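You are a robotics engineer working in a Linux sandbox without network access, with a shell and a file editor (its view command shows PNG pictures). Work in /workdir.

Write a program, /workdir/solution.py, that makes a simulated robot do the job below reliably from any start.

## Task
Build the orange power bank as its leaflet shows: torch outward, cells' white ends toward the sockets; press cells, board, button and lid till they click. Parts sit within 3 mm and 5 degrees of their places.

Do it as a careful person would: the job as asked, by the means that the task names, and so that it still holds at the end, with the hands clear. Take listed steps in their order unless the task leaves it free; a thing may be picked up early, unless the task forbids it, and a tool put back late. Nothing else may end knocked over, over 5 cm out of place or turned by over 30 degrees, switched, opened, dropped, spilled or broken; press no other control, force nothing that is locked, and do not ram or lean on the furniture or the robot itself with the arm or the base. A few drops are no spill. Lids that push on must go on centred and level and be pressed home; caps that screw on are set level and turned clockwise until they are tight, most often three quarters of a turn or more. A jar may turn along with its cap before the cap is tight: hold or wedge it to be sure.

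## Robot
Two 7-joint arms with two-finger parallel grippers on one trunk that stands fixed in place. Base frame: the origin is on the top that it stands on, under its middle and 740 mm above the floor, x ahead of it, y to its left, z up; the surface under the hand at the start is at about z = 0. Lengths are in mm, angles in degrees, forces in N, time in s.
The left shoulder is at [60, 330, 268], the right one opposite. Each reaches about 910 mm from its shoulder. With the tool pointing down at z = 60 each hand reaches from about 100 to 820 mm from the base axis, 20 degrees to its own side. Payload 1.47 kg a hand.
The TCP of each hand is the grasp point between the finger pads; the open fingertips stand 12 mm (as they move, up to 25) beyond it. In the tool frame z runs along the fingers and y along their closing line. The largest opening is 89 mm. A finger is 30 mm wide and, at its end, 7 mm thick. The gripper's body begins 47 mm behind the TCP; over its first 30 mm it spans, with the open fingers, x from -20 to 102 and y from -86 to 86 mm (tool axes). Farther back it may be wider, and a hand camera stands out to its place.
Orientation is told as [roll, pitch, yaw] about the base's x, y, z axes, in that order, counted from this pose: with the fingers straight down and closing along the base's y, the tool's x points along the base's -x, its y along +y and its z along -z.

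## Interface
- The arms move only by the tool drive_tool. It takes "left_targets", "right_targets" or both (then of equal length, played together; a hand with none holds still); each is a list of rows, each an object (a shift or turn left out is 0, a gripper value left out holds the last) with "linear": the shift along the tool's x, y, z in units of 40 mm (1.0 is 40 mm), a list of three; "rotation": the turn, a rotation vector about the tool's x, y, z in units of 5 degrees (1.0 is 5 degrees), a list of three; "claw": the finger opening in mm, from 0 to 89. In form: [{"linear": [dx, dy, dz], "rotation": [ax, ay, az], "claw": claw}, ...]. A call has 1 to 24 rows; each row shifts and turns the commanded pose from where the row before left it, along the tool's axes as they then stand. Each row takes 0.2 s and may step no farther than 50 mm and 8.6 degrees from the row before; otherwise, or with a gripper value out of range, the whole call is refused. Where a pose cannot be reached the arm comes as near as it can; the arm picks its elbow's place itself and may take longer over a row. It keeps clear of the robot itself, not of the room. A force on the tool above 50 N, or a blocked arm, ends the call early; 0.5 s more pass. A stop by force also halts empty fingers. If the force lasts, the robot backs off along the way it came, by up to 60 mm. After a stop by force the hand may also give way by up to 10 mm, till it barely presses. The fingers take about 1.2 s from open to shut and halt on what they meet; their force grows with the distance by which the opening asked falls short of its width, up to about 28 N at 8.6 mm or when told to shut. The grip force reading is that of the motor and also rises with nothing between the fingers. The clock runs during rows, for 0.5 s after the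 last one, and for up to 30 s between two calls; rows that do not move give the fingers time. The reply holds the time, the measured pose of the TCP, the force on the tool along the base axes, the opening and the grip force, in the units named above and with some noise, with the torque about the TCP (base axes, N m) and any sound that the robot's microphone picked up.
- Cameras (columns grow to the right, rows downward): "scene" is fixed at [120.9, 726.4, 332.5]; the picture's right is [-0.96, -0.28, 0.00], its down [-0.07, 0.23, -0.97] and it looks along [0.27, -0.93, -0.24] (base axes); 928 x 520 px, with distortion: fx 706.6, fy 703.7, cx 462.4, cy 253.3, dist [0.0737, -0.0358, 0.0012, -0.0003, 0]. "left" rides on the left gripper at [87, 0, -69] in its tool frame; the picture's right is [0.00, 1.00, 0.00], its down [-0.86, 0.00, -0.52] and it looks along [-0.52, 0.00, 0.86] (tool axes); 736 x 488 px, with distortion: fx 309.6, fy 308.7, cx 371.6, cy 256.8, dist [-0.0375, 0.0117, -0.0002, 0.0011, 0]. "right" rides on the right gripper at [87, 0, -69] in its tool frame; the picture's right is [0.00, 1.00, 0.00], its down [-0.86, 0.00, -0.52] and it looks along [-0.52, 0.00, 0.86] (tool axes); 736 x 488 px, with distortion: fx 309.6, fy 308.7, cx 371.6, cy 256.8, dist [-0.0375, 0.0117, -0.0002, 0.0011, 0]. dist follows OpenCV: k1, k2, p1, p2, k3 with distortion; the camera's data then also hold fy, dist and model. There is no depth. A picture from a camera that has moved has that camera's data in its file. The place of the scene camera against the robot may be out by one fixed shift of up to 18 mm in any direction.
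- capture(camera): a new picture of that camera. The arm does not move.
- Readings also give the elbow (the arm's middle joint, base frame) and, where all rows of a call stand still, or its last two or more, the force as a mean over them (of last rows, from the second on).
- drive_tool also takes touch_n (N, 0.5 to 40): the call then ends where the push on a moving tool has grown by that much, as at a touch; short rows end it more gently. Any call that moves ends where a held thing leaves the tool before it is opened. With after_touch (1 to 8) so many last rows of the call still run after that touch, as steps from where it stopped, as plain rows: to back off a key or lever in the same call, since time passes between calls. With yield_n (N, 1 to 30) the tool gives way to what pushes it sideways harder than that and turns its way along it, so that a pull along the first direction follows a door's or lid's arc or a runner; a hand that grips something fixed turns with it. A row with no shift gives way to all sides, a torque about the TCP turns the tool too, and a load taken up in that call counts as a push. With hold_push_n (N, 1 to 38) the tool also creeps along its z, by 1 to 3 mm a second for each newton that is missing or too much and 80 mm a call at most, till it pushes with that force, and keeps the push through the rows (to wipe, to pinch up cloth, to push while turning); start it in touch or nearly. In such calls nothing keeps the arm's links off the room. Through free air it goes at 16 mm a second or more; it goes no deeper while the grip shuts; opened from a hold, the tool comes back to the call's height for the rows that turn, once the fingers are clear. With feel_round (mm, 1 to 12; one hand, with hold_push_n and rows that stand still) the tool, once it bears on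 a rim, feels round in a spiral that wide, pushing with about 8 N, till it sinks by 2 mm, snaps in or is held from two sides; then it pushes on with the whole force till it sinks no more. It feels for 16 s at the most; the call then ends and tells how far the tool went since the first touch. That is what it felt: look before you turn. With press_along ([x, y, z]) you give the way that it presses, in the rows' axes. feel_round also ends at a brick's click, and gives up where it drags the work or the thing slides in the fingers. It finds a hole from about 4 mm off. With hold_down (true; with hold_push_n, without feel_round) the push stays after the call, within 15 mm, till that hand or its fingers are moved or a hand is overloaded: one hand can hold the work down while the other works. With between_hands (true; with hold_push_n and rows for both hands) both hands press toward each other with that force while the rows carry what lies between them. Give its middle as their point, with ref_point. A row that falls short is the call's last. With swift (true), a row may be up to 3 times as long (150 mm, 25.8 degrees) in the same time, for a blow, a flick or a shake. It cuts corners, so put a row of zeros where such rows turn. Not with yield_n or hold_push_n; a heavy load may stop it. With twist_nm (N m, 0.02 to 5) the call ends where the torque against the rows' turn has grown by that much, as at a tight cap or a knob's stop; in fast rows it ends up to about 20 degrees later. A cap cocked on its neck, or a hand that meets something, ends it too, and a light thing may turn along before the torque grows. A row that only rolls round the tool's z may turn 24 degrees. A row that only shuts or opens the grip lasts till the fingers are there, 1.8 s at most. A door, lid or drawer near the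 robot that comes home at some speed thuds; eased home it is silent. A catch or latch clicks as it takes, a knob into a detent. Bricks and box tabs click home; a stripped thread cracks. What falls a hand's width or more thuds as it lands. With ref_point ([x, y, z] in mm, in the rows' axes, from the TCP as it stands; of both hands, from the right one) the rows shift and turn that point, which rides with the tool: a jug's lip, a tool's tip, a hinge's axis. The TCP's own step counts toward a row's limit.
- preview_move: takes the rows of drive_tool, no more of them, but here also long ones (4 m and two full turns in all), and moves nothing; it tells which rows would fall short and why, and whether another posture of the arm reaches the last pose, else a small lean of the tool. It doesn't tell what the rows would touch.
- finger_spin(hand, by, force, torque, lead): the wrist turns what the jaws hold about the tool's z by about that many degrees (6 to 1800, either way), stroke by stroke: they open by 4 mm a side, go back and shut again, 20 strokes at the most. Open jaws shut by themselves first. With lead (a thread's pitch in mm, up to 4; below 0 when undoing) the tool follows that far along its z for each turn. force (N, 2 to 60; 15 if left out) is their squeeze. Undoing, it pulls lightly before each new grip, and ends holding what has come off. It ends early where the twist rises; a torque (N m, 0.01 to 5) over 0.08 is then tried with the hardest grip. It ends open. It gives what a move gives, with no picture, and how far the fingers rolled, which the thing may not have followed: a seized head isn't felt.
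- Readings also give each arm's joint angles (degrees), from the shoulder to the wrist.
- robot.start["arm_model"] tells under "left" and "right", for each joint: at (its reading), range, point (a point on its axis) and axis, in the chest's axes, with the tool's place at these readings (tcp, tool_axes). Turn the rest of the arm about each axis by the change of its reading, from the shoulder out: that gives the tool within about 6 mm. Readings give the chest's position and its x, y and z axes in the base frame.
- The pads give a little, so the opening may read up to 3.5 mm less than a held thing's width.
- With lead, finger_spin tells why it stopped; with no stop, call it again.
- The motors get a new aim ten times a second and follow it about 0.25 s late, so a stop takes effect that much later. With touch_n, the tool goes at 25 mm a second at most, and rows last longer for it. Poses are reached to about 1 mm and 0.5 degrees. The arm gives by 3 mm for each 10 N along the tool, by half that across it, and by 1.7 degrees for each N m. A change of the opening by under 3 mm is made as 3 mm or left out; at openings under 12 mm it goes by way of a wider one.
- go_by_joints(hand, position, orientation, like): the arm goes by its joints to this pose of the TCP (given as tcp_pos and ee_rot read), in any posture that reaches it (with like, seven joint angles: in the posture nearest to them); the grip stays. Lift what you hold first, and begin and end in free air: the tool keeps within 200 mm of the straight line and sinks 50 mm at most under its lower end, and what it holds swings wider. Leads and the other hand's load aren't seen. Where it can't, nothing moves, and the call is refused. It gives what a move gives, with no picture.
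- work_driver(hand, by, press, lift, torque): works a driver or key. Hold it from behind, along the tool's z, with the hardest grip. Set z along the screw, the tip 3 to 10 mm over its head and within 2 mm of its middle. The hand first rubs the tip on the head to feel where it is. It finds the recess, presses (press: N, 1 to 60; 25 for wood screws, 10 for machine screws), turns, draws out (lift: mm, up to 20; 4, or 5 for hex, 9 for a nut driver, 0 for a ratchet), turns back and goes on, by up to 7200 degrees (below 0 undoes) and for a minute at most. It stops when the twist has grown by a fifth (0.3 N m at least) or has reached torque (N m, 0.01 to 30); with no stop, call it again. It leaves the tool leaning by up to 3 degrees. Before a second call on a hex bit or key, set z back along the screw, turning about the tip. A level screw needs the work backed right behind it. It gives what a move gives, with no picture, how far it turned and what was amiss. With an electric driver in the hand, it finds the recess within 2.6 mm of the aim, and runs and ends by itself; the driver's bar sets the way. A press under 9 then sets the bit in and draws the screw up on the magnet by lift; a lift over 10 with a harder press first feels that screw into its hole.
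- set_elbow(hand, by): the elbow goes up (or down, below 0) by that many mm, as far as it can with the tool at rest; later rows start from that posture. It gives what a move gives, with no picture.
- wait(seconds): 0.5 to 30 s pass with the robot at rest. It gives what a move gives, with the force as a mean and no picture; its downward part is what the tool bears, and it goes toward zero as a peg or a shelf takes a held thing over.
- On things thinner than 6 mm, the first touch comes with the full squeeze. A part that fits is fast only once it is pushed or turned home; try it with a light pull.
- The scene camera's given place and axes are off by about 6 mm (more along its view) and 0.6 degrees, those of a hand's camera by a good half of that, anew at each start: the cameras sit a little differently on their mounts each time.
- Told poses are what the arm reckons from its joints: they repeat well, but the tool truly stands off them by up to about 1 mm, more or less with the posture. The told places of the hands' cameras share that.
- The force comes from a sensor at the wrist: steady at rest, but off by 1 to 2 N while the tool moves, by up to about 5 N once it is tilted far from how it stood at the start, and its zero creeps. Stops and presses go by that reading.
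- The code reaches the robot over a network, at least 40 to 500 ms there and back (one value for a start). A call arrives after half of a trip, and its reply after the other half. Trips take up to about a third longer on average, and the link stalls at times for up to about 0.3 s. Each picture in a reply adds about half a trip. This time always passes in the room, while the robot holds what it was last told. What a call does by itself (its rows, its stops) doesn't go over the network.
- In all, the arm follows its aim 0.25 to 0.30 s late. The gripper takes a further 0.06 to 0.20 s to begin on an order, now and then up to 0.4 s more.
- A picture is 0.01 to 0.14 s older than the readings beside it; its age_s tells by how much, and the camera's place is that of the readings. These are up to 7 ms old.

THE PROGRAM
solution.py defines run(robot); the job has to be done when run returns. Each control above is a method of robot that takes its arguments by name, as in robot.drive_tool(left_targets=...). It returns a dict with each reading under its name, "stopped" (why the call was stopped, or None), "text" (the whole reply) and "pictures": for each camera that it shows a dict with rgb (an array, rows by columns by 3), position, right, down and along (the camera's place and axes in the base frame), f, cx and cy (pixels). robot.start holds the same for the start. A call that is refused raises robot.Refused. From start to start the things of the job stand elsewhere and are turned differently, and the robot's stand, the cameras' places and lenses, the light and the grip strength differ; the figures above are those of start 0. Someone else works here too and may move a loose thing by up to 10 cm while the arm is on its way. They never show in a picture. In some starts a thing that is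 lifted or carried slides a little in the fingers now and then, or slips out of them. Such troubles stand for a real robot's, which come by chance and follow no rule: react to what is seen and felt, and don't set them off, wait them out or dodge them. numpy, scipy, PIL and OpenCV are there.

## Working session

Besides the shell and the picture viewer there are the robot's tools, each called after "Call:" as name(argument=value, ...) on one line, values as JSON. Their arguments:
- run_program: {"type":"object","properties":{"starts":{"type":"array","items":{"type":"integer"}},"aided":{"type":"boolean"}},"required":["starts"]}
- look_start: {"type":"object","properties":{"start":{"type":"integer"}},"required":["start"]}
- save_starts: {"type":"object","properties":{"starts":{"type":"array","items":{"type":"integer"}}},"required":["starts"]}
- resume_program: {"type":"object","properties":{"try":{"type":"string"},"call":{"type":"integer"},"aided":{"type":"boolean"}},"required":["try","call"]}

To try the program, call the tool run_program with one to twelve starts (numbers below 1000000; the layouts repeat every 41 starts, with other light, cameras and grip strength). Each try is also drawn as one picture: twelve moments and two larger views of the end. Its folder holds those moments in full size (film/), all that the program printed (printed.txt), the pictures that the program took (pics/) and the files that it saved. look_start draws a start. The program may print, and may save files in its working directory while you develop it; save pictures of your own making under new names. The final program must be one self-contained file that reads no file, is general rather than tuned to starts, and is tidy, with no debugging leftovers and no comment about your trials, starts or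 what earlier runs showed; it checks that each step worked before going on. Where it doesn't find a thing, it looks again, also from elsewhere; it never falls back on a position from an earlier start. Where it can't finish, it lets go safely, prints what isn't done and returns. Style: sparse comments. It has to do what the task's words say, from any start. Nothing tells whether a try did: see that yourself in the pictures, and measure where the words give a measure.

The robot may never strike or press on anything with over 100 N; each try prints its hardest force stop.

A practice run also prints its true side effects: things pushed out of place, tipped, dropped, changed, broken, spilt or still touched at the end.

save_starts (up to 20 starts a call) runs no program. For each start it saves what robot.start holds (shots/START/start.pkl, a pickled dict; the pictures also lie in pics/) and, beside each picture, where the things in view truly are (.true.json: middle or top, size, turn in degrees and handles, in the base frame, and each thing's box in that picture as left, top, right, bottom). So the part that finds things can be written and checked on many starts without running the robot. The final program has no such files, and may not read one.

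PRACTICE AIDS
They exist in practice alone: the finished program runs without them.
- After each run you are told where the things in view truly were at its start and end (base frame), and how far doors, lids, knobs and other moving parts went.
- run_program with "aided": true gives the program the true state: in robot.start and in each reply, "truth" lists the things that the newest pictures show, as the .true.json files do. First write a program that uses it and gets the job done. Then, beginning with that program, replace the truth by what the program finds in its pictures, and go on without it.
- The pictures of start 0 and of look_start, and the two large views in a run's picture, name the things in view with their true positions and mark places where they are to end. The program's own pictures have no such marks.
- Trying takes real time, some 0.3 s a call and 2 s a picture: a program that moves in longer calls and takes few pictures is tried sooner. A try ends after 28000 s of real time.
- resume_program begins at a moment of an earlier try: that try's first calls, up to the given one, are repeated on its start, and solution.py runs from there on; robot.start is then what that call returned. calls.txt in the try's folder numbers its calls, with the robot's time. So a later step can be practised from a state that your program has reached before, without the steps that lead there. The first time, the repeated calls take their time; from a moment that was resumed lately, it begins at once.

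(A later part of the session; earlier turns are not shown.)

```bash
cd /workdir && cat src/d_parts.py src/e_find.py
```

```text
# ---------------------------------------------------------------- parts (x runs from the torch to the sockets)

RIM, FLOOR, PEDESTAL = 11.35, 2.25, 9.1
SLOTS = {"torch plate": -90.45, "contact plate": -16.82, "socket plate": 90.45}
BAYS = (-53.05, 19.45)
LANE = 11.12
CELL_RADIUS, BUTTON_X, BOARD_X = 9.25, 63.07, 71.57
LEAN = 15  # of the hand, to lay a cell in beside its neighbour
STEEP = 57  # of the hand, to take a lying part so that it can be stood up
SIDES = (-1, 1)


def tip_of(opening):
    """How far the fingertips stand beyond the TCP."""
    return np.sqrt(55 ** 2 - (opening / 2 - 9) ** 2) - 30.04


FINGER_SEAT = twist(np.array([0.42, 0.05, -0.55, 0.06, -0.57, 0.02]))


@functools.lru_cache(40)
def finger_shape(opening):
    tip, half = tip_of(opening), opening / 2 + 0.15
    solids, links = [], []
    for s in SIDES:
        solids += [slab((tip - 38.3, tip - 0.3), (-15.1, 15.1), 4.1, (s * half, s * (half + 1.75)), 1, "black", 3),
                   slab((tip - 40, tip), (-16, 16), 3.1, (s * (half + 1.75), s * (half + 6.75)), 1, "black", 3),
                   box((-7.6, 7.6), (s * (half + 6.75), s * (half + 13.85)), (tip - 10.65, tip - 60), "black")]
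        links += [box((-20, 18.5), (s * (half + 3), s * (half + 30)), (tip - 38, tip - 80)),
                  box((-20, 18.5), (s * (half - 1), s * (half + 45)), (tip - 46, tip - 80))]
    return Shape(solids, 1.5, links)


def shell_shape():
    inner = (-20.75, 20.75)
    solids = [box((-94, 94), inner, (0, FLOOR)), box((55.05, 86.1), (-15, 15), (0, PEDESTAL))]
    for s in SIDES:
        solids += [box((-94, 94), (s * 20.75, s * 23.2), (0, RIM)), box((s * 92.2, s * 94), inner, (0, 5.2))]
        solids += [box((t * 92.2, t * 94), (s * 18.1, s * 20.75), (0, RIM)) for t in SIDES]
        y, z = s * 11.35, (1, FLOOR + 0.12)
        for plus, minus in ((-31, -77.15), (41.5, -4.65)):
            solids += [box((plus - 6.55, plus + 6.55), (y - 1.3, y + 1.3), z, "ink"),
                       box((plus - 1.3, plus + 1.3), (y - 6.55, y + 6.55), z, "ink"),
                       box((minus - 4.27, minus + 4.27), (y - 1.3, y + 1.3), z, "ink")]
    ribs = (((-88.7, -86.1), RIM), ((-20, -18.5), 10), ((-15.13, -13.6), 10), ((52.5, 55.05), RIM), ((86.1, 88.7), PEDESTAL))
    solids += [box(x, inner, (0, top)) for x, top in ribs]
    solids += [box(x, (-1.5, 1.5), (0, RIM)) for x in ((-86.1, -20), (-13.6, 52.5))]
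    tabs = [box(x, (s * 6, s * 16), (4, 16)) for x in ((-86.4, -85.6), (52.2, 53.2)) for s in SIDES]
    return Shape(solids, 2.5, tabs)


def lid_shape():
    solids = [box((-94, 94), (-23.2, 23.2), (12.6, 15)), drum(6.88, (14, 15.1), 2, "ink", (BUTTON_X, 0))]
    for s in SIDES:
        solids += [box((-94, 94), (s * 20.75, s * 23.2), (0, 12.6)), box((s * 92.2, s * 94), (-18.1, 18.1), (9, 12.6))]
        solids += [box((t * 92.2, t * 94), (s * 18.1, s * 20.75), (0, 12.6)) for t in SIDES]
    return Shape(solids, 2.0)


def plate_shape(paint):
    return Shape([Solid([(-20.27, 0), (20.27, 0), (20.27, 19.1), (18.37, 21), (-18.37, 21), (-20.27, 19.1)], -1.24, 1.24, 0, paint)], 1.0)


SHAPES = {
    "shell": shell_shape(), "lid": lid_shape(),
    "torch plate": plate_shape("white"), "contact plate": plate_shape("blue"), "socket plate": plate_shape("black"),
    "cell": Shape([drum(CELL_RADIUS, (-32, 21.2), 0, "green"), drum(CELL_RADIUS + 0.1, (21.2, 32), 0, "white")], 1.5),
    "board": Shape([box((-15.5, 13.6), (-19.5, 19.5), (0, 1.55), "red"), box((-12.05, -4.95), (-3.5, 3.5), (1, 3.6), "ink"),
                    box((-12.9, -6.2), (9.15, 15.8), (1, 5.5), "ink")]
                   + [box((0.1, 15), (s * 2.46, s * 15.5), (1.5, 8.2), "ink") for s in SIDES], 1.0),
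    "button": Shape([drum(6.1, (0, 13.5), 2, "yellow")], 1.5),
    "pad": Shape([box((-32, 32), (-19.5, 19.5), (0, 3), "grey")], 1.5),
    "cell rest": Shape([box((-30, 30), (-75, 75), (0, 4), "white")], 3.0, [box((s * 20, s * 27), (-69, 69), (0, 6.5)) for s in SIDES]),
    "plate rest": Shape([box((-52, 52), (-26, 26), (0, 4), "grey")]
                        + [box((x - 4, x + 4), (-23, 23), (0, 10), "grey") for x in (-38, 0, 38)], 3.0),
    "board rest": Shape([box((-24, 24), (-28, 28), (0, 3), "white"), box((-12, 12), (-15, 15), (0, 12.5), "white")], 3.0),
    "pad rest": Shape([box((-35, 35), (-52, 52), (0, 3), "white")]
                      + [box((-29, 29), (y - 14, y + 14), (0, 12.5), "white") for y in (-31, 31)], 3.0),
    "arm base": Shape([drum(65, (0, 14), 2, "white"), drum(54, (0, 300), 2, "white")], 50.0),
    "mast": Shape([drum(54, (0, 70), 2, "grey")], 50.0),
}

# A part that has fallen over is a kind of its own, with z up and the part's top toward x.
HALF_TURN = flat(0, 0, 0, 180)
PLATE_LAID = frame((-10.5, 0, 1.24), turn_about(1, 90))
Fallen = collections.namedtuple("Fallen", "part laid marks")
FALLEN = {
    "lying torch plate": Fallen("torch plate", PLATE_LAID, [drum(6.3, (2, 2.6), 2, "ink", (3, 0)), drum(4.6, (2, 2.9), 2, "yellow", (3, 0))]),
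    "prone torch plate": Fallen("torch plate", PLATE_LAID @ HALF_TURN, []),
    "lying contact plate": Fallen("contact plate", PLATE_LAID, [box((-2.3, 7.6), (s * 6.1, s * 16.1), (2, 2.6), "ink") for s in SIDES]),
    "lying socket plate": Fallen("socket plate", PLATE_LAID, [box((-2, 4.2), (s * 2.2, s * 15.7), (2, 2.6), "ink") for s in SIDES]),
    "lying button": Fallen("button", frame((-6.75, 0, 6.1), turn_about(1, 90)), []),
}
SHAPES.update((kind, Shape([solid.moved(f.laid) for solid in SHAPES[f.part].solids] + f.marks, 1.0)) for kind, f in FALLEN.items())
ROUND_TOPPED = Shape([drum(radius, span, 0, "yellow", (0, 6.1)) for radius, span in ((6.1, (-6.75, 5.6)), (5.1, (5.6, 6.75)))], 0.7)
ON_END = frame((0, 10.5, 20.27), turn_about(0, 90))


# ---------------------------------------------------------------- grasps

class Grasp:
    """The tool's pose in a part's frame. Those that are not direct serve only to bring a part to a better spot.

    With a probe, the fingers go up to that much deeper, till they touch what the part lies on."""

    def __init__(self, width, tips, yaw, shift=0.0, lean=0.0, direct=True, price=0.0, probe=0.0, aside=0.0):
        corner = 12.5 * abs(np.sin(np.radians(lean)))
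        self.tips = frame((shift, 0, tips + corner)) @ down(0, 0, 0, yaw) @ frame((aside, 0, 0), turn_about(1, lean))
        self.pose = self.tips @ frame((0, 0, -tip_of(width)))
        self.width, self.direct, self.probe = width, direct, probe
        self.price = price + abs(lean) + 0.04 * lean ** 2


def grasps_of(kind):
    ways, leans = (0, 180), (0, -12, 12, -24, 24)
    if kind in SLOTS:
        return [Grasp(2.5, tips - abs(lean) / 20, yaw, 0, lean, price=10 * (tips - 11)) for tips in (11, 14) for yaw in (-90, 90) for lean in leans]
    if kind == "lying button":
        return [Grasp(12.2, 2.8, 0, -4, STEEP)] + [Grasp(width, 2.5, yaw + way, 0, lean, False, abs(aside), 0, aside) for lean in leans
                                                   for width, yaw in ((12.2, 0), (13.5, 90)) for way in ways for aside in (0, -10, 10)]
    if kind in FALLEN:
        return ([Grasp(40.5, 3.5, 0, -1.5, STEEP, probe=4.5)]
                + [Grasp(width, 2.8, yaw + way, 0, lean, False, abs(aside), 4.5, aside + 12.5 * np.sign(lean))
                   for width, yaw, reach in ((40.5, 0, 6), (21, 90, 14)) for way in ways
                   for lean in (0, -15, 15, -30, 30, 45) for aside in (0, -reach, reach)])
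    if kind == "cell":
        return ([Grasp(18.5, -2.2, yaw, shift, 0, price=abs(shift)) for yaw in ways for shift in (0, -13, 13)]
                + [Grasp(18.5, -6, yaw, shift, lean, False, abs(shift)) for yaw in ways for shift in (0, -24, 24)
                   for lean in (0, -18, 18, -32, 32)]
                + [Grasp(64, -5, yaw, 0, lean, False, 10) for yaw in (-90, 90) for lean in (0, -25, 25)])
    if kind == "board":
        return ([Grasp(31, 3, yaw, -0.7, lean, lean == 0) for yaw in ways for lean in (0, -10, 10)]
                + [Grasp(31, 5, yaw, shift, 0, False, 20) for yaw in ways for shift in (-0.7, 11, 18)]
                + [Grasp(31, 2.5, yaw, 7.5, lean, False, 0, 0, 9 * np.sign(lean)) for yaw in ways for lean in (-20, 20, -32, 32)])
    if kind == "button":
        return ([Grasp(12.2, 5.5, yaw, 7.5) for yaw in ways]
                + [Grasp(12.2, 2.5, 0, 0, lean, False) for lean in (0, -18, 18, -32, 32, 45)])
    if kind == "pad":
        return ([Grasp(39, -3 - abs(lean) / 20, 0, 0, lean) for lean in leans]
                + [Grasp(39, 2.8, 0, shift, 0, True, 60 + abs(shift), 5) for shift in (0, -14, 14)]
                + [Grasp(64, 2.8, 90, 0, 0, False, 70 + abs(aside), 5, aside) for aside in (0, -10, 10)])
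    return ([Grasp(46.4, 3, yaw, shift, lean, price=abs(shift)) for yaw in ways for shift in (0, -30, 30) for lean in leans]
            + [Grasp(46.4, 6, yaw, shift, 0, False, abs(shift)) for yaw in ways for shift in (0, -50, 50) if kind == "lid"])


POINTING = [Grasp(0, 0, yaw, 0, lean) for lean in (0, -12, 12, -24, 24) for yaw in (0, 180)]


def twins_of(kind):
    """Turns that leave a part looking the same, each with a price."""
    if kind == "cell":
        return [(frame(rot=turn_about(0, a)), 2 * abs(a)) for a in (0, -8, 8, -LEAN, LEAN)]
    turns = {"button": range(0, 360, 30), "pad": (0, 180)}.get(kind, (0,))
    return [(flat(0, 0, 0, a), 0) for a in turns]


class Thing:
    """A stray thing may lean on others."""

    def __init__(self, kind, pose, stray=False):
        self.kind, self.pose, self.stray, self.shape = kind, pose, stray, SHAPES[kind]
        self.part = FALLEN[kind].part if kind in FALLEN else kind

    def play(self, shift, height, turn):
        """How far off the pose may be, along and about its own axes."""
        half = np.ptp(self.shape.corners, axis=0) / 2
        lean = np.minimum(3 * height, 100 * height / half[[1, 0]]) if self.stray else (0, 4 * (self.kind in SLOTS) + (self.kind == "cell"))
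        spin = {"button": (0, 0, 0), "lying button": (0, 1, 1), "cell": (0, 1, 1)}.get(self.kind, (1, 1, 1))
        return np.r_[shift, shift, height, np.maximum(np.r_[lean, turn] * spin, 0.02)]

    def standing(self):
        """The turn that stands a fallen part up; a button drops onto its end from a little short of that."""
        return frame(rot=turn_about(1, -78 if self.part == "button" else -90)) @ frame((-FALLEN[self.kind].laid[0, 3], 0, 0))

    def put_at(self, pose):
        """The thing as it is after it has been let go in this pose."""
        if self.kind in FALLEN and tilt_of(pose) > 45:
            pose = pose @ FALLEN[self.kind].laid
            return Thing(self.part, flat(*pose[:2, 3], 0, np.degrees(np.arctan2(-pose[0, 1], pose[1, 1]))))
        return Thing(self.kind, pose)


FIXTURES = [Thing("mast", flat(0, 0))] + [Thing("arm base", flat(*SHOULDER[hand][:2])) for hand in HANDS]


class Load:
    """A part in a hand; the offset is its pose in the tool's frame."""

    def __init__(self, hand, thing, grasp, offset, width):
        self.hand, self.thing, self.grasp, self.offset, self.width = hand, thing, grasp, offset, width

    def balls(self):
        corners = self.thing.shape.corners
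        low, high = corners.min(0), corners.max(0)
        spots = [(x, y, low[2] + 4) for x in np.linspace(low[0] + 4, high[0] - 4, 4) for y in (low[1] + 4, high[1] - 4)]
        return [(*p, 5) for p in apply(self.offset, spots)]

    def gone(self, width, grip):
        return width < self.width - min(4, 0.5 * self.width) or (width < self.width - 0.7 and grip < 1)


STEPS = ([(kind, flat(x, 0, FLOOR)) for kind, x in SLOTS.items()]
         + [("cell", flat(x, s * LANE, FLOOR + CELL_RADIUS + 0.2)) for x in BAYS for s in SIDES]
         + [("board", flat(BOARD_X, 0, PEDESTAL)), ("button", flat(BUTTON_X, 0, PEDESTAL + 3.6))]
         + [("pad", flat(x, 0, FLOOR + 2 * CELL_RADIUS + 0.2)) for x in BAYS] + [("lid", flat(0, 0, RIM))])
MISTAKES = {"shell": [HALF_TURN], "cell": [flat(-10.8, 0, 0, 180)]}  # poses that look much alike from afar
RESTING = {"cell": CELL_RADIUS}
RACK = {"torch plate": flat(-38, 0, 4), "contact plate": flat(0, 0, 4), "socket plate": flat(38, 0, 4)}
PRESS_SPOTS = {"cell": [(x, 0, CELL_RADIUS) for x in (0, 0, 1, 12, -12)], "board": [(x, 0, 8.2) for x in (0, -8, 4)],
               "button": [(0, 0, 13.5)] * 2, "lid": [(x, 0, 15) for x in (0, -45, 35)]}

# entry: height over its seat at which a part meets the shell. proud: how far it may stand up when let go.
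# slide: the least shift in the fingers that the camera can tell. leeway: how far off it may lie before it is pressed.
Manner = collections.namedtuple("Manner", "entry proud slide leeway nudges")
ROUND_ABOUT = [(0, 0), (0, 0), (1.2, 0), (-1.2, 0), (0, 1.2), (0, -1.2), (2.4, 0), (-2.4, 0)]
ALONG_SLOT = [(0, 0), (0, 3), (0, -3), (0, 0), (0, 6), (0, -6)]
ALONG_BAY = [(0, 0), (1.3, 0), (-1.3, 0), (2.8, 0), (-2.8, 0), (0, 0)]
MANNERS = {kind: Manner(RIM - FLOOR + 2, 5, 3, 3, ALONG_SLOT) for kind in SLOTS}
MANNERS.update(cell=Manner(RIM - FLOOR, 5.5, 2, 4, ALONG_BAY), board=Manner(3.5, 3.3, 2.2, 2.2, ROUND_ABOUT),
               button=Manner(2, 3.5, 2.5, 2.3, ROUND_ABOUT), pad=Manner(1, 4, np.inf, 2, ROUND_ABOUT),
               lid=Manner(14.5, 2.6, 0.8, 2.5, ROUND_ABOUT))


# ---------------------------------------------------------------- finding

def level_grid(z, x, y, step):
    return np.stack(np.meshgrid(np.arange(*x, step), np.arange(*y, step), [z], indexing="ij"), -1)[:, :, 0]


def beneath(thing, points, margin):
    """Whether points lie straight over or under a thing, grown by the margin."""
    points = apply(inv(thing.pose), np.asarray(points) * [1, 1, 0] - 20 * UP)
    return thing.shape.hides(1e5 * thing.pose[2, :3], points, margin)


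def contrast(a, b, paint):
    return ramp(norm(a - b) / (np.minimum(a, b).mean(-1) + 40), *((0.05, 0.14) if paint == "foam" else (0.12, 0.3)))


def on_plane(shot, z, x, y, step):
    """Points of a level grid and the colours seen there."""
    points = level_grid(z, x, y, step)
    seen = shot.shows(points.reshape(-1, 3)).reshape(points.shape[:2])
    return points, shot.colours(shot.pixels(points)) * seen[..., None]


def evenly_lit(shot):
    """A copy of the picture, scaled by how bright the mat shows in it."""
    shot, colours = copy.copy(shot), shot.rgb[::4, ::4]
    mat = colours[likeness(colours, "mat") > 0.8]
    if len(mat) > 300:
        shot.rgb = shot.rgb * np.float32(90 / np.median(mat.mean(1)))
    return shot


def mat_corner(shots):
    """The far right corner of the work mat."""
    mat = 0
    for shot in shots:
        points, colours = on_plane(shot, 0, (100, 640), (-1000, 100), 3)
        mat = np.maximum(mat, likeness(colours, "mat"))
    labels, _ = ndimage.label(ndimage.binary_opening(mat > 0.5, iterations=2))
    found = points[(labels > 0) & (np.bincount(labels.ravel())[labels] > 600)]
    if not len(found):
        raise Trouble("the work mat is not to be seen")
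    return np.percentile(found[:, 0], 99.5), np.percentile(found[:, 1], 0.3)


PATCHES = {
    "shell": [("orange", (-84, 84, 12), (-17, 17, 3), 7)],
    "lid": [("orange", (-84, 40, 8), (-17, 17, 3), 15), ("black", (60.5, 65.5, 2), (-2.5, 2.5, 2), 15)],
    "torch plate": [("chalk", (0, 0, 1), (-16, 16, 4), z) for z in (14, 18)],
    "contact plate": [("blue", (0, 0, 1), (-16, 16, 4), z) for z in (14, 18)],
    "socket plate": [("soot", (0, 0, 1), (-16, 16, 4), z) for z in (14, 18)],
    "cell": [("green", (-27, 16, 6), (-4, 4, 2), 3), ("white", (25, 29, 2), (-4, 4, 2), 3)],
    "board": [("red", (-13, -3, 2), (-16, -7, 2), 1.5), ("red", (-3, -3, 1), (-16, 16, 4), 1.5), ("grey", (4, 11, 2), (-9, 9, 2), 8)],
    "button": [("yellow", (-3, 3, 2), (-3, 3, 2), z) for z in (4, 11)],
    "pad": [("foam", (-26, 26, 4), (-14, 14, 3), 3)],
    "lying torch plate": [("chalk", (-7, 7, 3), (s * 9, s * 17, 2), 2.5) for s in SIDES] + [("yellow", (1.5, 4.5, 2), (-1.5, 1.5, 2), 2.5)],
    "prone torch plate": [("chalk", (-7, 7, 3), (-17, 17, 7), 2.5)],
    "lying contact plate": [("blue", (-8, -5, 2), (-17, 17, 5), 2.5), ("blue", (-1, 7, 3), (-3, 3, 2), 2.5)],
    "lying socket plate": [("soot", (x, x, 1), (-17, 17, 5), 2.5) for x in (-8, -5, 7.5)],
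    "lying button": [("yellow", (-4, 4, 3), (-3, 3, 2), 8)],
    "cell rest": [("white", (-22, 22, 3), (-65, 65, 5), 4)],
    "pad rest": [("grey", (-28, 28, 4), (-45, 45, 6), 8)],
}


class Pattern:
    """What a thing, with others on it, shows from above: painted spots, and spots astride its outline."""

    def __init__(self, things):
        self.spots, self.paints = np.zeros((0, 3)), np.zeros(0, str)
        for thing in things:
            bare = ~beneath(thing, self.spots, 1.0)
            rows = [(paint, (x, y, z)) for paint, xs, ys, z in PATCHES[thing.kind] for x in np.linspace(*xs) for y in np.linspace(*ys)]
            self.spots = np.vstack([self.spots[bare], apply(thing.pose, [p for _, p in rows])])
            self.paints = np.r_[self.paints[bare], [paint for paint, _ in rows]]
        counts = np.array([np.sum(self.paints == paint) for paint in self.paints])
        self.weights = counts ** -0.6 / np.sum(counts ** -0.6)
        self.paint = PATCHES[things[0].kind][0][0]
        corners = apply(things[0].pose, things[0].shape.corners)
        low, high = corners.min(0), corners.max(0)
        self.half, middle = (high - low)[:2] / 2, (high + low)[:2] / 2
        ways = [(u, s) for s in SIDES for u in (-0.7, -0.25, 0.25, 0.7)]
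        ways = np.array(ways + [way[::-1] for way in ways])
        outward = np.where(np.abs(ways) == 1, ways, 0)
        edge = middle + ways * self.half
        self.top = np.median(self.spots[self.paints == self.paint, 2])
        self.hub_paint = self.paints[np.argmin(norm(self.spots[:, :2] - middle))]
        self.hub_top = np.median(self.spots[self.paints == self.hub_paint, 2])
        self.rim = np.vstack([np.c_[edge + outward * out, np.full(len(edge), z)]
                              for out, z in ((-np.minimum(3, self.half), self.top), (4, high[2]), (4, low[2]))])

    def painted(self, colours):
        """How well each spot's colour goes with its paint."""
        out = np.zeros(colours.shape[:-1])
        for paint in set(self.paints):
            out[..., self.paints == paint] = likeness(colours[..., self.paints == paint, :], paint)
        return out

    def match(self, shots, pose):
        points = apply(pose, self.spots)
        weights = np.array([self.weights * shot.shows(points) for shot in shots])
        painted = self.painted(np.array([shot.colours(shot.pixels(points)[None])[0] for shot in shots]))
        return (weights * painted).sum() / (weights.sum() + 0.03)


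def lens_glow(shots, pose):
    """How yellow the torch plate's outer face shows where its lens belongs."""
    spots = apply(pose, [(-1.6, y, z) for y in (-2, 2) for z in (12, 15)])
    colours = [shot.colours(shot.pixels(spots)[None])[0].mean(0) for shot in shots if apply(inv(pose), shot.camera[:3, 3])[0] < -20]
    return max([((r + g) / 2 - b) / (r + g + b + 30) for r, g, b in colours], default=0.05)


class Chart:
    """Pictures from well above the table, searched for the things of the job."""

    def __init__(self, shots, room):
        self.shots, self.room = [evenly_lit(shot) for shot in shots], room
        self.x, self.y = (30, room.front + 25), (room.mat_right - 70, room.mat_right + 700)
        self.open, self.grounds = [], []
        for shot in self.shots:
            self.open.append(ndimage.binary_erosion(on_plane(shot, 10, self.x, self.y, 5)[1].any(2), iterations=2, border_value=1))
            small = cv2.resize(np.minimum(shot.rgb, 255).astype(np.uint8), None, fx=0.25, fy=0.25, interpolation=cv2.INTER_AREA)
            self.grounds.append(cv2.resize(cv2.medianBlur(small, 41), tuple(shot.size.tolist())).astype(np.float32))

    def views(self, points):
        """For each picture: the points' colours, the ground's colours there, and how much they count."""
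        i, j = (np.clip(np.rint((points[..., k] - span[0]) / 5), 0, self.open[0].shape[k] - 1).astype(int) for k, span in enumerate((self.x, self.y)))
        for shot, clear, ground in zip(self.shots, self.open, self.grounds):
            uv = shot.pixels(points).astype(np.float32)
            yield shot.colours(uv), sample(ground, uv), clear[i, j] * (350 / norm(points - shot.camera[:3, 3])) ** 4

    def shade(self, pose):
        points = apply(pose, level_grid(0, (-18, 19), (-3, 4), 3))
        sums = np.sum([((colours.mean(-1) * weight).sum(), weight.sum()) for colours, _, weight in self.views(points)], 0)
        return sums[0] / (sums[1] + 1e-3)

    def gap(self):
        """The middle of the largest patch of the table that no picture shows well, if there is one."""
        points = level_grid(10, (70, self.room.front), self.room.mat_right + np.array([-20, 640]), 10)
        blank = sum(weight for _, _, weight in self.views(points)) < 0.25
        for thing in FIXTURES:
            blank &= norm(points[..., :2] - thing.pose[:2, 3]) > 110
        depth = ndimage.distance_transform_edt(blank)
        return points[np.unravel_index(np.argmax(depth), depth.shape)][:2] if depth.max() > 2 else None

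    def seeds(self, pattern, step):
        points = level_grid(pattern.hub_top, self.x, self.y, step)
        votes, total = 0, 1e-3
        for colours, ground, weight in self.views(points):
            votes = votes + weight * likeness(colours, pattern.hub_paint) * contrast(colours, ground, pattern.hub_paint)
            total = total + weight
        near = ndimage.binary_dilation(votes / total > 0.45, iterations=1 + int(0.5 * pattern.half.min() / step))
        return points[near]

    def scores(self, pattern, places):
        """How well a pattern goes with the pictures at each (x, y, yaw)."""
        n = len(pattern.spots)
        points = np.vstack([pattern.spots, pattern.rim]) @ np.swapaxes(turn_about(2, places[:, 2]), 1, 2) + (places * [1, 1, 0])[:, None]
        sums = np.zeros((4, len(places)))
        for colours, _, weight in self.views(points.astype(np.float32)):
            painted = pattern.painted(colours[:, :n])
            inner, *outer = np.split(colours[:, n:], 3, 1)
            edged = np.maximum(*(contrast(inner, o, pattern.paint) for o in outer)) * np.maximum(likeness(inner, pattern.paint), 0.5)
            w, v = weight[:, :n] * pattern.weights, np.min(np.split(weight[:, n:], 3, 1), 0) / edged.shape[1]
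            sums += [(w * painted).sum(1), w.sum(1), (v * edged).sum(1), v.sum(1)]
        return sums[0] / (sums[1] + 0.03) * sums[2] / (sums[3] + 0.03)

    def candidates(self, pattern, count, others, supports=None):
        """The best few poses for a pattern, apart from each other and from other things, with their scores."""
        step = np.clip(pattern.half.min() / 3.5, 2, 6)
        turn = min(45, np.degrees(2 * step / pattern.half.max()))
        seeds = self.seeds(pattern, step)
        for thing in others:
            seeds = seeds[~beneath(thing, seeds, 0.5 * pattern.half.min() + 2)]
        if supports:
            seeds = seeds[np.any([beneath(thing, seeds, pattern.half.max()) for thing in supports], 0)]
        places = np.array([(x, y, yaw) for x, y, _ in seeds for yaw in np.arange(0, 360, turn)]).reshape(-1, 3)
        scores = np.concatenate([self.scores(pattern, places[i:i + 4000]) for i in range(0, len(places), 4000)] + [[]])
        nearby = np.array(list(itertools.product((0, -1, 1, -2, 2), repeat=3))) * [step, step, turn] / 4
        found = []
        while len(found) < count and len(scores) and scores.max() > 0.25:
            tries = places[np.argmax(scores)] + nearby
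            finer = self.scores(pattern, tries)
            x, y, yaw = tries[np.argmax(finer)]
            found.append((finer.max(), flat(x, y, 0, yaw)))
            inside = np.abs(apply(inv(found[-1][1]), places * [1, 1, 0])[:, :2])
            scores[(inside < pattern.half + max(0.7 * pattern.half.min(), 6)).all(1)] = 0
        return found

    def measure(self, kind, guess, cover=()):
        sigma = {"button": (3, 3, 0.1, 0.02, 0.02, 0.02), "cell": (3, 3, 0.25, 0.02, 0.02, 4)}.get(kind, (3, 3, 0.1, 0.02, 0.02, 3))
        blinds = [Thing(thing.kind, guess @ thing.pose) for thing in cover]
        return fit([(shot.among(blinds), SHAPES[kind]) for shot in self.shots], guess, sigma)

    def find(self, kind, stance, others, count=1, cover=(), least=0.42):
        """Up to so many things of a kind that stand in this way; cover gives parts that stand on or by it."""
        pattern = Pattern([Thing(kind, stance)] + [Thing(thing.kind, stance @ thing.pose) for thing in cover])
        found = []
        for score, place in self.candidates(pattern, count + 1, others) if count else ():
            guesses = [place @ stance @ turn for turn in [np.eye(4)] + MISTAKES.get(kind, [])]
            pose, share = max((self.measure(kind, guess, cover) for guess in guesses), key=lambda f: f[1])
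            self.note("find", kind, score, share, pose)
            if score > least and share > max(least, 0.42):
                found.append((score + share, Thing(kind, pose)))
        return [thing for _, thing in sorted(found, key=lambda f: -f[0])[:count]]

    def confirm(self, kind, guess):
        """The thing, if it is about there."""
        pose, share = self.measure(kind, guess)
        score = self.scores(Pattern([Thing(kind, flat(0, 0, pose[2, 3]))]), np.array([[*pose[:2, 3], yaw_of(pose)]]))[0]
        self.note("confirm", kind, score, share, pose)
        return [Thing(kind, pose)] if score > 0.3 and share > 0.35 else []

    def hunt(self, part, last, things, wrong, slots=()):
        """A part that may lie anyhow, also on other things, or stand in one of these slots; wrong are (thing, doubt) for earlier finds."""
        guesses = [(1.0, Thing(part, pose @ flat(0, y))) for pose in slots for y in (-4, 4)]
        alike = FIXTURES + [thing for thing in things if thing.part == part]
        for kind in [part] + [kind for kind in FALLEN if FALLEN[kind].part == part]:
            stances = [(z, flat(0, 0, z + RESTING.get(kind, 0))) for z in ((0, 4) if kind in SLOTS else (0, 6, 12, 20))]
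            for z, stance in stances + [(0, ON_END)] * (kind in SLOTS):
                found = self.candidates(Pattern([Thing(kind, stance)]), 3, alike if z else FIXTURES + things, things if z > 4 else None)
                guesses += [(score, Thing(kind, place @ stance, kind not in SLOTS)) for score, place in found]
        found = []
        for score, thing in sorted(guesses, key=lambda guess: -guess[0])[:10 + 2 * len(slots)]:
            views = [(shot, thing.shape) for shot in self.shots]
            for shift in (3, 1.5):
                thing.pose, share = fit(views, thing.pose, thing.play(shift, shift if thing.stray else 0.3, 1.3 * shift))
            pattern = Pattern([Thing(thing.kind, np.eye(4))])
            free = np.all([t.shape.distance(apply(inv(t.pose) @ thing.pose, pattern.spots)) > -0.5 for t in things], 0)
            merit = share * pattern.match(self.shots, thing.pose) * free.mean()
            self.note("hunt", thing.kind, score, merit, thing.pose)
            doubt = sum(weight for t, weight in wrong if t.kind == thing.kind and norm((thing.pose - t.pose)[:2, 3]) < 8)
            if merit > 0.25:
                found.append((merit - doubt - norm((thing.pose - last)[:2, 3]) / 2500, thing))
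        return [Thing(thing.kind, thing.pose, True) for _, thing in sorted(found, key=lambda f: -f[0])[:1]]


def find_as_laid_out(chart, fitted, wanted, rests):
    """The shell and the loose parts among those wanted. Brings the rests, kept by their kind, up to date."""
    shells = chart.find("shell", flat(0, 0), FIXTURES, cover=fitted, least=0.6 - 0.025 * len(fitted))
    loose = chart.find("lid", flat(0, 0), FIXTURES + shells, wanted["lid"], least=0.5)

    def taken(*kinds):
        return FIXTURES + shells + loose + [rests[kind] for kind in kinds if kind in rests]

    rests.update((thing.kind, thing) for thing in chart.find("cell rest", flat(0, 0), taken(), least=0.7))
    loose += chart.find("cell", flat(0, 0, CELL_RADIUS + 1), taken(), wanted["cell"])
    plates = [kind for kind in RACK if wanted[kind]]
    for kind in [kind for kind in ("contact plate", "socket plate") if kind in plates][:1]:
        beside = [Thing(k, inv(RACK[kind]) @ RACK[k]) for k in plates if k != kind]
        for plate in chart.find(kind, flat(0, 0, 4), taken(), cover=beside):
            turned = not beside and "plate rest" in rests and rests["plate rest"].pose[:2, 0] @ plate.pose[:2, 0] < 0
            rests["plate rest"] = Thing("plate rest", plate.pose @ flat(0, 0, 0, 180 * turned) @ inv(RACK[kind]))
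    for kind in plates if "plate rest" in rests else ():
        loose += chart.confirm(kind, rests["plate rest"].pose @ RACK[kind])
    for board in chart.find("board", flat(0, 0, 13), taken("plate rest"), wanted["board"]):
        rests["board rest"] = Thing("board rest", board.pose @ flat(-0.8, 0, -13))
        loose.append(board)
    loose += chart.find("button", flat(0, 0), taken("plate rest"), wanted["button"])
    for rest in chart.find("pad rest", flat(0, 0), taken("plate rest", "cell rest", "board rest"), min(wanted["pad"], 1), least=0.35):
        rests["pad rest"] = rest
        for pad in (rest.pose @ flat(0, 31 * s, 13) for s in SIDES):
            if chart.shade(raised(pad, 3)) < 0.89 * chart.shade(raised(rest.pose, 3)):
                loose.append(Thing("pad", chart.measure("pad", pad)[0]))
    return shells, loose
```

```bash
cd /workdir && cat dev/dev.py dev/clr.py dev/sum.sh dev/n.sh dev/ed.py mk.sh; ls runs | tail -20
```

```text
import pickle, time, traceback
np.set_printoptions(precision=2,suppress=True,linewidth=200)
SKIP=('head pan','left_','right_','clock','chest','left joints','right joints','hardest','stops so','taken')
class Spy:
    def __init__(s,r): s.r=r; s.start=r.start; s.Refused=r.Refused; s.n=0; s.out=open('log.txt','w'); s.truth=r.start.get('truth',[])
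    def __getattr__(s,n):
        f=getattr(s.r,n)
        def g(**k):
            try: o=f(**k)
            except s.Refused as e:
                s.out.write(f'REFUSED {n} {k} {e}\n'); raise
            s.n+=1
            if n=='capture': s.truth=o.get('truth',[])
            h=k.get('hand') or ('left' if 'left_targets' in k else 'right' if 'right_targets' in k else None)
            extra=[l for l in o['text'].split('\n') if not l.startswith(SKIP)]
            line=f"#{s.n} {n} {h} {({a:b for a,b in k.items() if 'targets' not in a and a not in ('hand','position','orientation','like')})}"
            if h and 'clock' in o and n!='preview_move': line+=f" t={o['clock']} p={o[h+'_tcp_pos']} r={o[h+'_ee_rot']} F={o[h+'_ft_force']} M={o[h+'_moment']} w={o[h+'_width']} g={o[h+'_grasp_force']} q={o[h+'_joint angles']}"
            if 'like' in k: line+=f" dq={np.abs(np.array(k['like'])-o[h+'_joint angles']).max():.1f} like={np.round(k['like'],1).tolist()}"
            line+=f' {extra}' if extra else ''
            s.out.write(line+'\n'); s.out.flush()
            odd=[e for e in extra if not any(w in e for w in ('as much as was asked','every row is in reach','heard: snap'))]
            if odd and n!='capture': s.out.write(f'ODD #{s.n} {n} {h} {odd}\n')
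            return o
        return g
NAMES={'bank shell':'shell','bank lid':'lid','torch plate':'torch plate','contact plate':'contact plate','socket plate':'socket plate','battery cell':'cell','red power board':'board','push button':'button','grey foam pad':'pad','cell rest':'cell rest','plate rest':'plate rest','board rest':'board rest','pad rest':'pad rest'}
def true_things(truth):
    out=[]
    for t in truth:
        k=[v for n,v in NAMES.items() if n in t['name']]
        if k: out.append((Thing(k[0],flat(*t['centre'][:2],t['centre'][2]+.25 if k[0]=='cell' else t['foot_top_z'][0],t['yaw'])),t['tilt']))
    return out
class Dev(Builder):
    def __init__(s,robot):
        global mat_corner
        keep=mat_corner
        if not robot.start.get('pictures') or len(robot.start['pictures'])<2:
            mat_corner=lambda shots:(511,-420); robot.start['pictures']={h:dict(rgb=np.zeros((4,4,3)),right=(1,0,0),down=(0,1,0),along=(0,0,1),f=1,cx=0,cy=0) for h in HANDS}
        super().__init__(Spy(robot)); mat_corner=keep; s.meta={}; s.t0=time.time(); Chart.note=lambda c,*a:s.note(*a)
    def say(s,*a):
        s.robot.out.write('>> #%d '%s.robot.n+' '.join(str(x) for x in a)+'\n'); s.robot.out.flush()
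    def read(s,reply):
        load=s.load
        try: super().read(reply)
        finally:
            if load:
                tool=s.pose(load.hand); T=[t for t in reply.get('truth',[]) if any(n in t['name'] and v==load.thing.part for n,v in NAMES.items())]
                if T:
                    t=min(T,key=lambda t:norm(np.array(t['centre'])-tool[:3,3])); v=np.r_[apply(inv(tool),t['centre']),0*t['tilt']]
                    if not hasattr(load,'v'): load.v=v
                    if norm(v-load.v)>2.1 and norm((v-load.v)[:3])<40: s.say('SLIDE',load.thing.kind,v-load.v,'w',s.width(load.hand)); load.v=v
    def look(s,hand):
        sh=super().look(hand); sh.n=s.robot.n
        s.meta[s.robot.n]=dict(room=(s.room.front,s.room.mat_right),hand=hand,tcp=s.pose(hand)[:3,3],opening=s.width(hand),mount=s.mount.get(hand),truth=s.robot.truth,
            things=[(t.kind,t.pose) for t in (s.around() if s.shell else [])],load=s.load and (s.load.thing.kind,s.load.offset),fits=[])
        return sh
    def note(s,what,kind,a=None,b=None,c=None):
        if what in('find','confirm','hunt'): s.robot.out.write('   %s %s %.2f %.2f %s\n'%(what,kind,a,b,c[:3,3])); return
        if what=='plan':
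            s.say(what,kind,*((a.hand,'cost %.0f price %.0f'%(a.cost,a.grasp.price),a.thing.pose[:2,3],'lift',a.put.lift) if a.hand else ('none',))); return
        if not isinstance(a,np.ndarray): s.say(what,kind,*[np.round(x,2) if isinstance(x,float) else x for x in (a,b,c) if x is not None]); return
        tr=''
        if what in('sight','shell','load','check'):
            s.meta[max(s.meta)]['fits'].append((what,kind or 'shell',a,b))
            T=[t for t in true_things(s.robot.truth) if t[0].kind==(FALLEN[kind].part if kind in FALLEN else kind or 'shell')]
            if T:
                t,tilt=min(T,key=lambda t:norm(t[0].pose[:3,3]-b[:3,3])); tr='| true-fit %s %.0f tilt %s'%((t.pose[:3,3]-b[:3,3]).round(1),wrap(yaw_of(t.pose)-yaw_of(b)),tilt)
        s.say(what,kind,untwist(inv(a)@b),np.round(c,2) if isinstance(c,float) else c,tr)
    until=None
    def advance(s,trouble):
        if s.until and len(s.fitted)>=s.until: raise Trouble('until')
        if not trouble and s.shell:
            pickle.dump((s.mount,s.hand,[[(t.kind,t.pose) for t in L] for L in (s.loose,s.rests.values(),s.fitted,[s.shell])],(s.room.front,s.room.mat_right)),open('state%d.pkl'%len(s.fitted),'wb'))
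            s.say('==== STEP',len(s.fitted),s.todo[0][0],'real %.0fs'%(time.time()-s.t0))
        super().advance(trouble)
    drops=()
    def take(s,plan):
        super().take(plan); i=len(s.fitted)
        if i in s.drops and plan.thing.kind!='shell':
            s.drops=[d for d in s.drops if d!=i]; h=plan.hand; u=s.dice.uniform()
            if u<0.3: s.line(h,raised(s.aim[h],-s.dice.uniform(0,15))); how='pick'
            else:
                q0=s.joints(h); way=find_way(s.room,h,q0,plan.put.posture,s.joints(other(h)),s.bulk(h),s.dice); f=min(1,(u-0.3)/0.6)*(len(way)-1); k=min(int(f),len(way)-2)
                s.travel(h,way[k]+(f-k)*(way[k+1]-way[k])); how='way %.2f'%(f/(len(way)-1))
            load,s.load=s.load,None; s.drive(h,[{'claw':plan.grasp.width+5},{},{},{},{}]); P=s.pose(h)
            T=[t for t in s.state.get('truth',[]) if any(n in t['name'] and v==load.thing.part for n,v in NAMES.items())]
            t=min(T,key=lambda t:norm(np.array(t['centre'])-P[:3,3]),default=None)
            s.say('DROP',load.thing.kind,how,P[:3,3].round(),t and (t['centre'],t['tilt']))
            raise Slipped(load.thing.part,P@load.offset)
    def restore(s,f):
        s.mount,s.hand,L,c=pickle.loads(bytes.fromhex(EMBED)); s.loose,s.rests,s.fitted,(s.shell,)=[[Thing(*t) for t in l] for l in L]; s.room=Room(c); s.rests={t.kind:t for t in s.rests}
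        s.todo=[st for st in STEPS if not any(t.kind==st[0] and norm((t.pose-st[1])[:3,3])<1 for t in s.fitted)]; s.stale=False
    def finish(s):
        pickle.dump(s.meta,open('meta.pkl','wb'))
def attempt(B,state=None,drops=(),seed=0,until=None):
    B.drops=drops; B.dice=np.random.default_rng(seed+int(abs(B.state['left_tcp_pos'][0]*10)))
    try:
        if state: B.restore(state)
        B.until=until
        B.build()
        print('DONE')
    except Trouble as e: print('TROUBLE',e)
    except Exception: print(traceback.format_exc()[-900:])
    finally: B.finish()
def from_meta(B):
    m=pickle.loads(bytes.fromhex(EMBED)); h=m['hand']; B.mount[h]=m['mount']; B.hand=h
    things=[Thing(*t) for t in m['things']]; i=[t.kind for t in things].index('shell'); B.shell=things[i]
    for w,k,a,b in m['fits']:
        if w=='shell': B.shell.pose=level(b)
    B.fitted=[Thing(*s) for s in STEPS[:len(things)-i-1]]; B.loose=[t for t in things[:i] if 'rest' not in t.kind and t.kind not in('mast','arm base')]; B.rests={t.kind:t for t in things[:i] if 'rest' in t.kind}
    if m['load']:
        k,off=m['load']; B.load=Load(h,Thing(k,B.pose(h)@off),min(grasps_of(k),key=lambda g:norm(untwist(g.pose@off))),off,B.width(h))
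    return h
def extra(B): return [l for l in B.state['text'].split('\n') if not l.startswith(SKIP)]
exec(open('/workdir/dev/lib.py').read())
import os
import re,pickle,glob
for d in sorted(sum((glob.glob('runs/%s_*'%a) for a in sys.argv[2:]),[])):
    if not os.path.exists(d+'/meta.pkl'): continue
    M=pickle.load(open(d+'/meta.pkl','rb')); room=Room(M[max(M)]['room']); last=''; out=[]
    for l in open(d+'/log.txt'):
        if l.startswith('>>'): last=l.split()[2]
        m=re.match(r'#(\d+) (\w+) (left|right).* q=(\[.*?\])',l)
        if m:
            q=np.array(eval(m[4])); c=room.clearance(m[3],q,None)[0]
            if c<float(sys.argv[1]):
                P,r,k=body(m[3],q); w=(P[0,:,1]-r-room.wall-14*(k<6))[k>1].min()
                out.append('%s%s:%s:%.0f%s'%(m[1],m[3][0],last,c,'W' if abs(w-c)<.1 else ''))
    if out: print(d[5:],*out[:14])
# sum.sh run : unusual notes of every start
for d in $(ls -d /workdir/runs/$1_* | sort -t t -k3 -n); do echo "== ${d##*/} $(tail -1 $d/printed.txt | cut -c1-80) ref:$(grep -c ^REF $d/log.txt) downs:$(grep -c ' down ' $d/log.txt) touches:$(grep -c '[0-9] touch ' $d/log.txt)"; grep -E '^ODD|^>> #[0-9]+ (DROP|SLIDE|slid|again|stock [0-9]+ (0|1 \{.[a-z])|plan (relay|shell))' $d/log.txt | sed -E 's/^>> //; s/ +/ /g' | cut -c1-150 | head -${H:-12}; done
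# n.sh run_start [from] [to]  : notes, short
grep -E '^(>>|ODD|REF)' /workdir/runs/$1/log.txt | awk -v a=${2:-0} -v b=${3:-99999} '{n=substr($2,2)+0; if ($1=="REFUSED" || (n>=a && n<=b)) print}' | sed -E 's/^>> //; s/ +/ /g; s/\[ /[/g; s/true-fit/T/; s/ tilt 0$//; s/-0\. /0 /g; s/0\. /0 /g; s/np.float64//g; s/array//g' | cut -c1-${W:-150}
def sub(f,a,b,n=1):
    f='/workdir/src/'+f+'.py' if '/' not in f else f
    s=open(f).read(); assert s.count(a)>=1,(f,a); open(f,'w').write(s.replace(a,b,n))
def cut(f,a,b,new):
    f='/workdir/src/'+f+'.py' if '/' not in f else f
    s=open(f).read(); i=s.index(a); j=s.index(b,i+1) if b else len(s); open(f,'w').write(s[:i]+new+s[j:])
cat src/a_kin.py src/b_arms.py src/c_see.py src/d_parts.py src/e_find.py src/f_job.py dev/dev.py $2 > solution.py
printf 'def run(robot):\n    %s\n' "$1" >> solution.py
python3 -m py_compile solution.py
044_start7
045_start6
046_start0
046_start2
046_start3
046_start6
047_start1
047_start3
047_start4
047_start5
047_start6
047_start7
048_start41
048_start43
048_start44
048_start49
048_start5
048_start50
048_start54
048_start55
```

```bash
cd /workdir && grep -n "leant" runs/048_start50/log.txt | cut -c1-400 | head; python3 dev/clr.py 2 047 048; W=170 sh dev/n.sh 047_start7 840 870
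```

```text
325:#238 drive_tool right {} t=340.4 p=[188.3, -129.0, 74.2] r=[-1.2, -0.3, -27.1] F=[0.5, 0.3, 0.0] M=[-0.05, 0.07, -0.01] w=0.0 g=22.3 q=[45.3, -30.9, 15.8, 172.6, 12.3, 39.2, -103.6] ['the right forearm leant on something, up to 53 N', 'stopped in row 3 (right hand): the arm was blocked (forearm on something outside); the commanded pose is now the measured one']
326:ODD #238 drive_tool right ['the right forearm leant on something, up to 53 N', 'stopped in row 3 (right hand): the arm was blocked (forearm on something outside); the commanded pose is now the measured one']
444:#330 drive_tool right {} t=475.1 p=[127.0, -101.2, 65.6] r=[0.1, 0.2, 151.5] F=[0.1, 0.4, -0.1] M=[-0.06, 0.01, -0.02] w=0.0 g=22.2 q=[78.2, -29.1, -6.0, 174.2, -5.4, 35.0, 106.0] ['the right forearm leant on something, up to 14 N']
445:ODD #330 drive_tool right ['the right forearm leant on something, up to 14 N']
446:#331 drive_tool right {'touch_n': 3} t=476.4 p=[127.4, -101.1, 55.8] r=[0.0, 0.1, 151.3] F=[0.7, 0.3, 0.0] M=[-0.05, 0.1, -0.01] w=0.0 g=22.9 q=[78.1, -26.4, -6.1, 174.7, -5.3, 31.7, 105.9] ['the right forearm leant on something, up to 20 N']
447:ODD #331 drive_tool right ['the right forearm leant on something, up to 20 N']
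455:#337 drive_tool right {} t=486.0 p=[127.2, -102.0, 65.2] r=[0.1, 0.1, 151.3] F=[0.3, 0.7, 0.1] M=[-0.11, 0.03, -0.02] w=0.0 g=22.6 q=[77.5, -29.2, -5.2, 174.4, -4.6, 34.9, 105.4] ['the right forearm leant on something, up to 22 N', 'stopped in row 3 (right hand): the arm was blocked (forearm on something outside); the commanded pose is now the measured one']
456:ODD #337 drive_tool right ['the right forearm leant on something, up to 22 N', 'stopped in row 3 (right hand): the arm was blocked (forearm on something outside); the commanded pose is now the measured one']
459:#338 drive_tool left {} t=488.4 p=[423.7, 499.7, 334.3] r=[0.0, 0.1, 104.8] F=[0.4, -0.8, 0.6] M=[0.11, 0.06, -0.01] w=42.4 g=0.0 q=[-23.9, -15.1, -1.0, 115.2, -0.2, 79.9, -100.0] ['the right forearm leant on something, up to 13 N']
460:ODD #338 drive_tool left ['the right forearm leant on something, up to 13 N']
047_start7 848r:plan:2W 858r:shut:-14W
048_start50 232r:paint:-11W 233r:paint:0W 238r:pressed:-8W 330r:paint:-19W 331r:paint:-7W 336r:pressed:-0W 337r:pressed:-19W
048_start55 605r:shut:1W
#853 sight pad [0.03 -0.58 -0.27 0.64 0.37 -0.21] 0.92 | T [-0.1 0.1 0.3] 0
#856 shut pad [0.16 0.1 -0.96 0.15 -0.15 -0.18] (36.8, 3.6, ([-0.1, 0.4, 0.7])) 
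#860 DROP pad way 0.52 [216. 1. 133.] ([216.0, 6.0, 5.0], 10)
#860 again the pad slipped out of the fingers
```

```bash
cd /workdir && W=170 sh dev/n.sh 048_start44 | head -60; ls runs/048_start44 runs/048_start44/pics | head -50
```

```text
#13 calibrated left 0.98 [0.54 -0.74 2.09 -0.2 -0.06 -0.03]
#28 calibrated right 0.95 [0.84 0.33 7.49 -0.14 0.02 0.05]
#40 stock 5 1 {}
#40 plan torch plate right cost 135 price 18 [217.35 -507.1 ] lift 0.0
#60 sight torch plate [-1.1 1.12 -0.47 0 0.19 0.12] 0.97 | T [-0.7 0.3 0.4] -0
#60 lens 0.21780983 0.0145888645
#63 shut torch plate [-0.37 -0.27 0.27 -0.06 0 0.21] (2.4, 24.1, ([0.4, -0.1, 0.5])) 
ODD #66 go_by_joints right ['stopped (right hand): the held thing left the tool; the commanded pose is now the measured one']
#66 SLIDE torch plate [14.19 -3.81 28.07 0 ] w 0.0
#66 again the torch plate slipped out of the fingers
#91 stock 6 1 {}
#91 plan relay right cost 175 price 30 [466.42 -586.22] lift 0.0
#106 sight prone torch plate [2.86 -0.65 -4.91 2.57 -1.28 1.05] 0.56 | T [-290 145. 0.8] 14
#106 way prone torch plate 1.53 [(0.0)]
#106 again the torch plate lies the other way round
#106 plan relay none
#106 plan relay none
#106 plan relay none
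#106 plan relay none
#106 again the torch plate cannot be brought to its place
#126 stock 6 1 {}
#126 plan torch plate none
#126 plan relay none
#126 plan relay none
#126 plan relay none
#126 plan relay none
#126 plan relay none
#126 again the torch plate cannot be brought to its place
#146 stock 6 1 {}
#146 plan torch plate none
#146 plan relay none
#146 plan relay none
#146 plan relay none
#146 plan relay none
#146 plan relay none
#146 again the torch plate cannot be brought to its place
#166 stock 6 1 {}
#166 plan relay right cost 202 price 30 [467.75 -586.32] lift 0.0
#181 sight prone torch plate [3.15 -1.5 -3.36 -7.39 -11.98 -2.57] 0.58 | T [-291.5 145.5 1.8] 16
#181 way prone torch plate 1.52 [(-0.04)]
#181 again the fingers have no room beside the torch plate
#181 plan relay none
#181 plan relay none
#181 plan relay none
#181 plan relay none
#181 again the torch plate cannot be brought to its place
#201 stock 6 1 {}
#201 plan torch plate none
#201 plan relay none
#201 plan relay none
#201 plan relay none
#201 plan relay none
#201 plan relay none
#201 again the torch plate cannot be brought to its place
#221 stock 6 1 {}
#221 plan relay none
#221 plan relay none
#221 plan relay none
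#221 plan relay none
#221 again the torch plate cannot be brought to its place
runs/048_start44:
calls.txt
film
film.png
log.txt
meta.pkl
pics
printed.txt
solution.py

runs/048_start44/pics:
000_left.json
000_left.png
000_right.json
000_right.png
000_scene.json
000_scene.png
009_left.json
009_left.png
012_left.json
012_left.png
016_left.json
016_left.png
019_left.json
019_left.png
027_right.json
027_right.png
031_right.json
031_right.png
034_right.json
034_right.png
038_right.json
038_right.png
043_right.json
043_right.png
047_right.json
047_right.png
049_right.json
049_right.png
064_right.json
064_right.png
070_right.json
070_right.png
073_right.json
073_right.png
092_right.json
092_right.png
096_right.json
096_right.png
099_right.json
```

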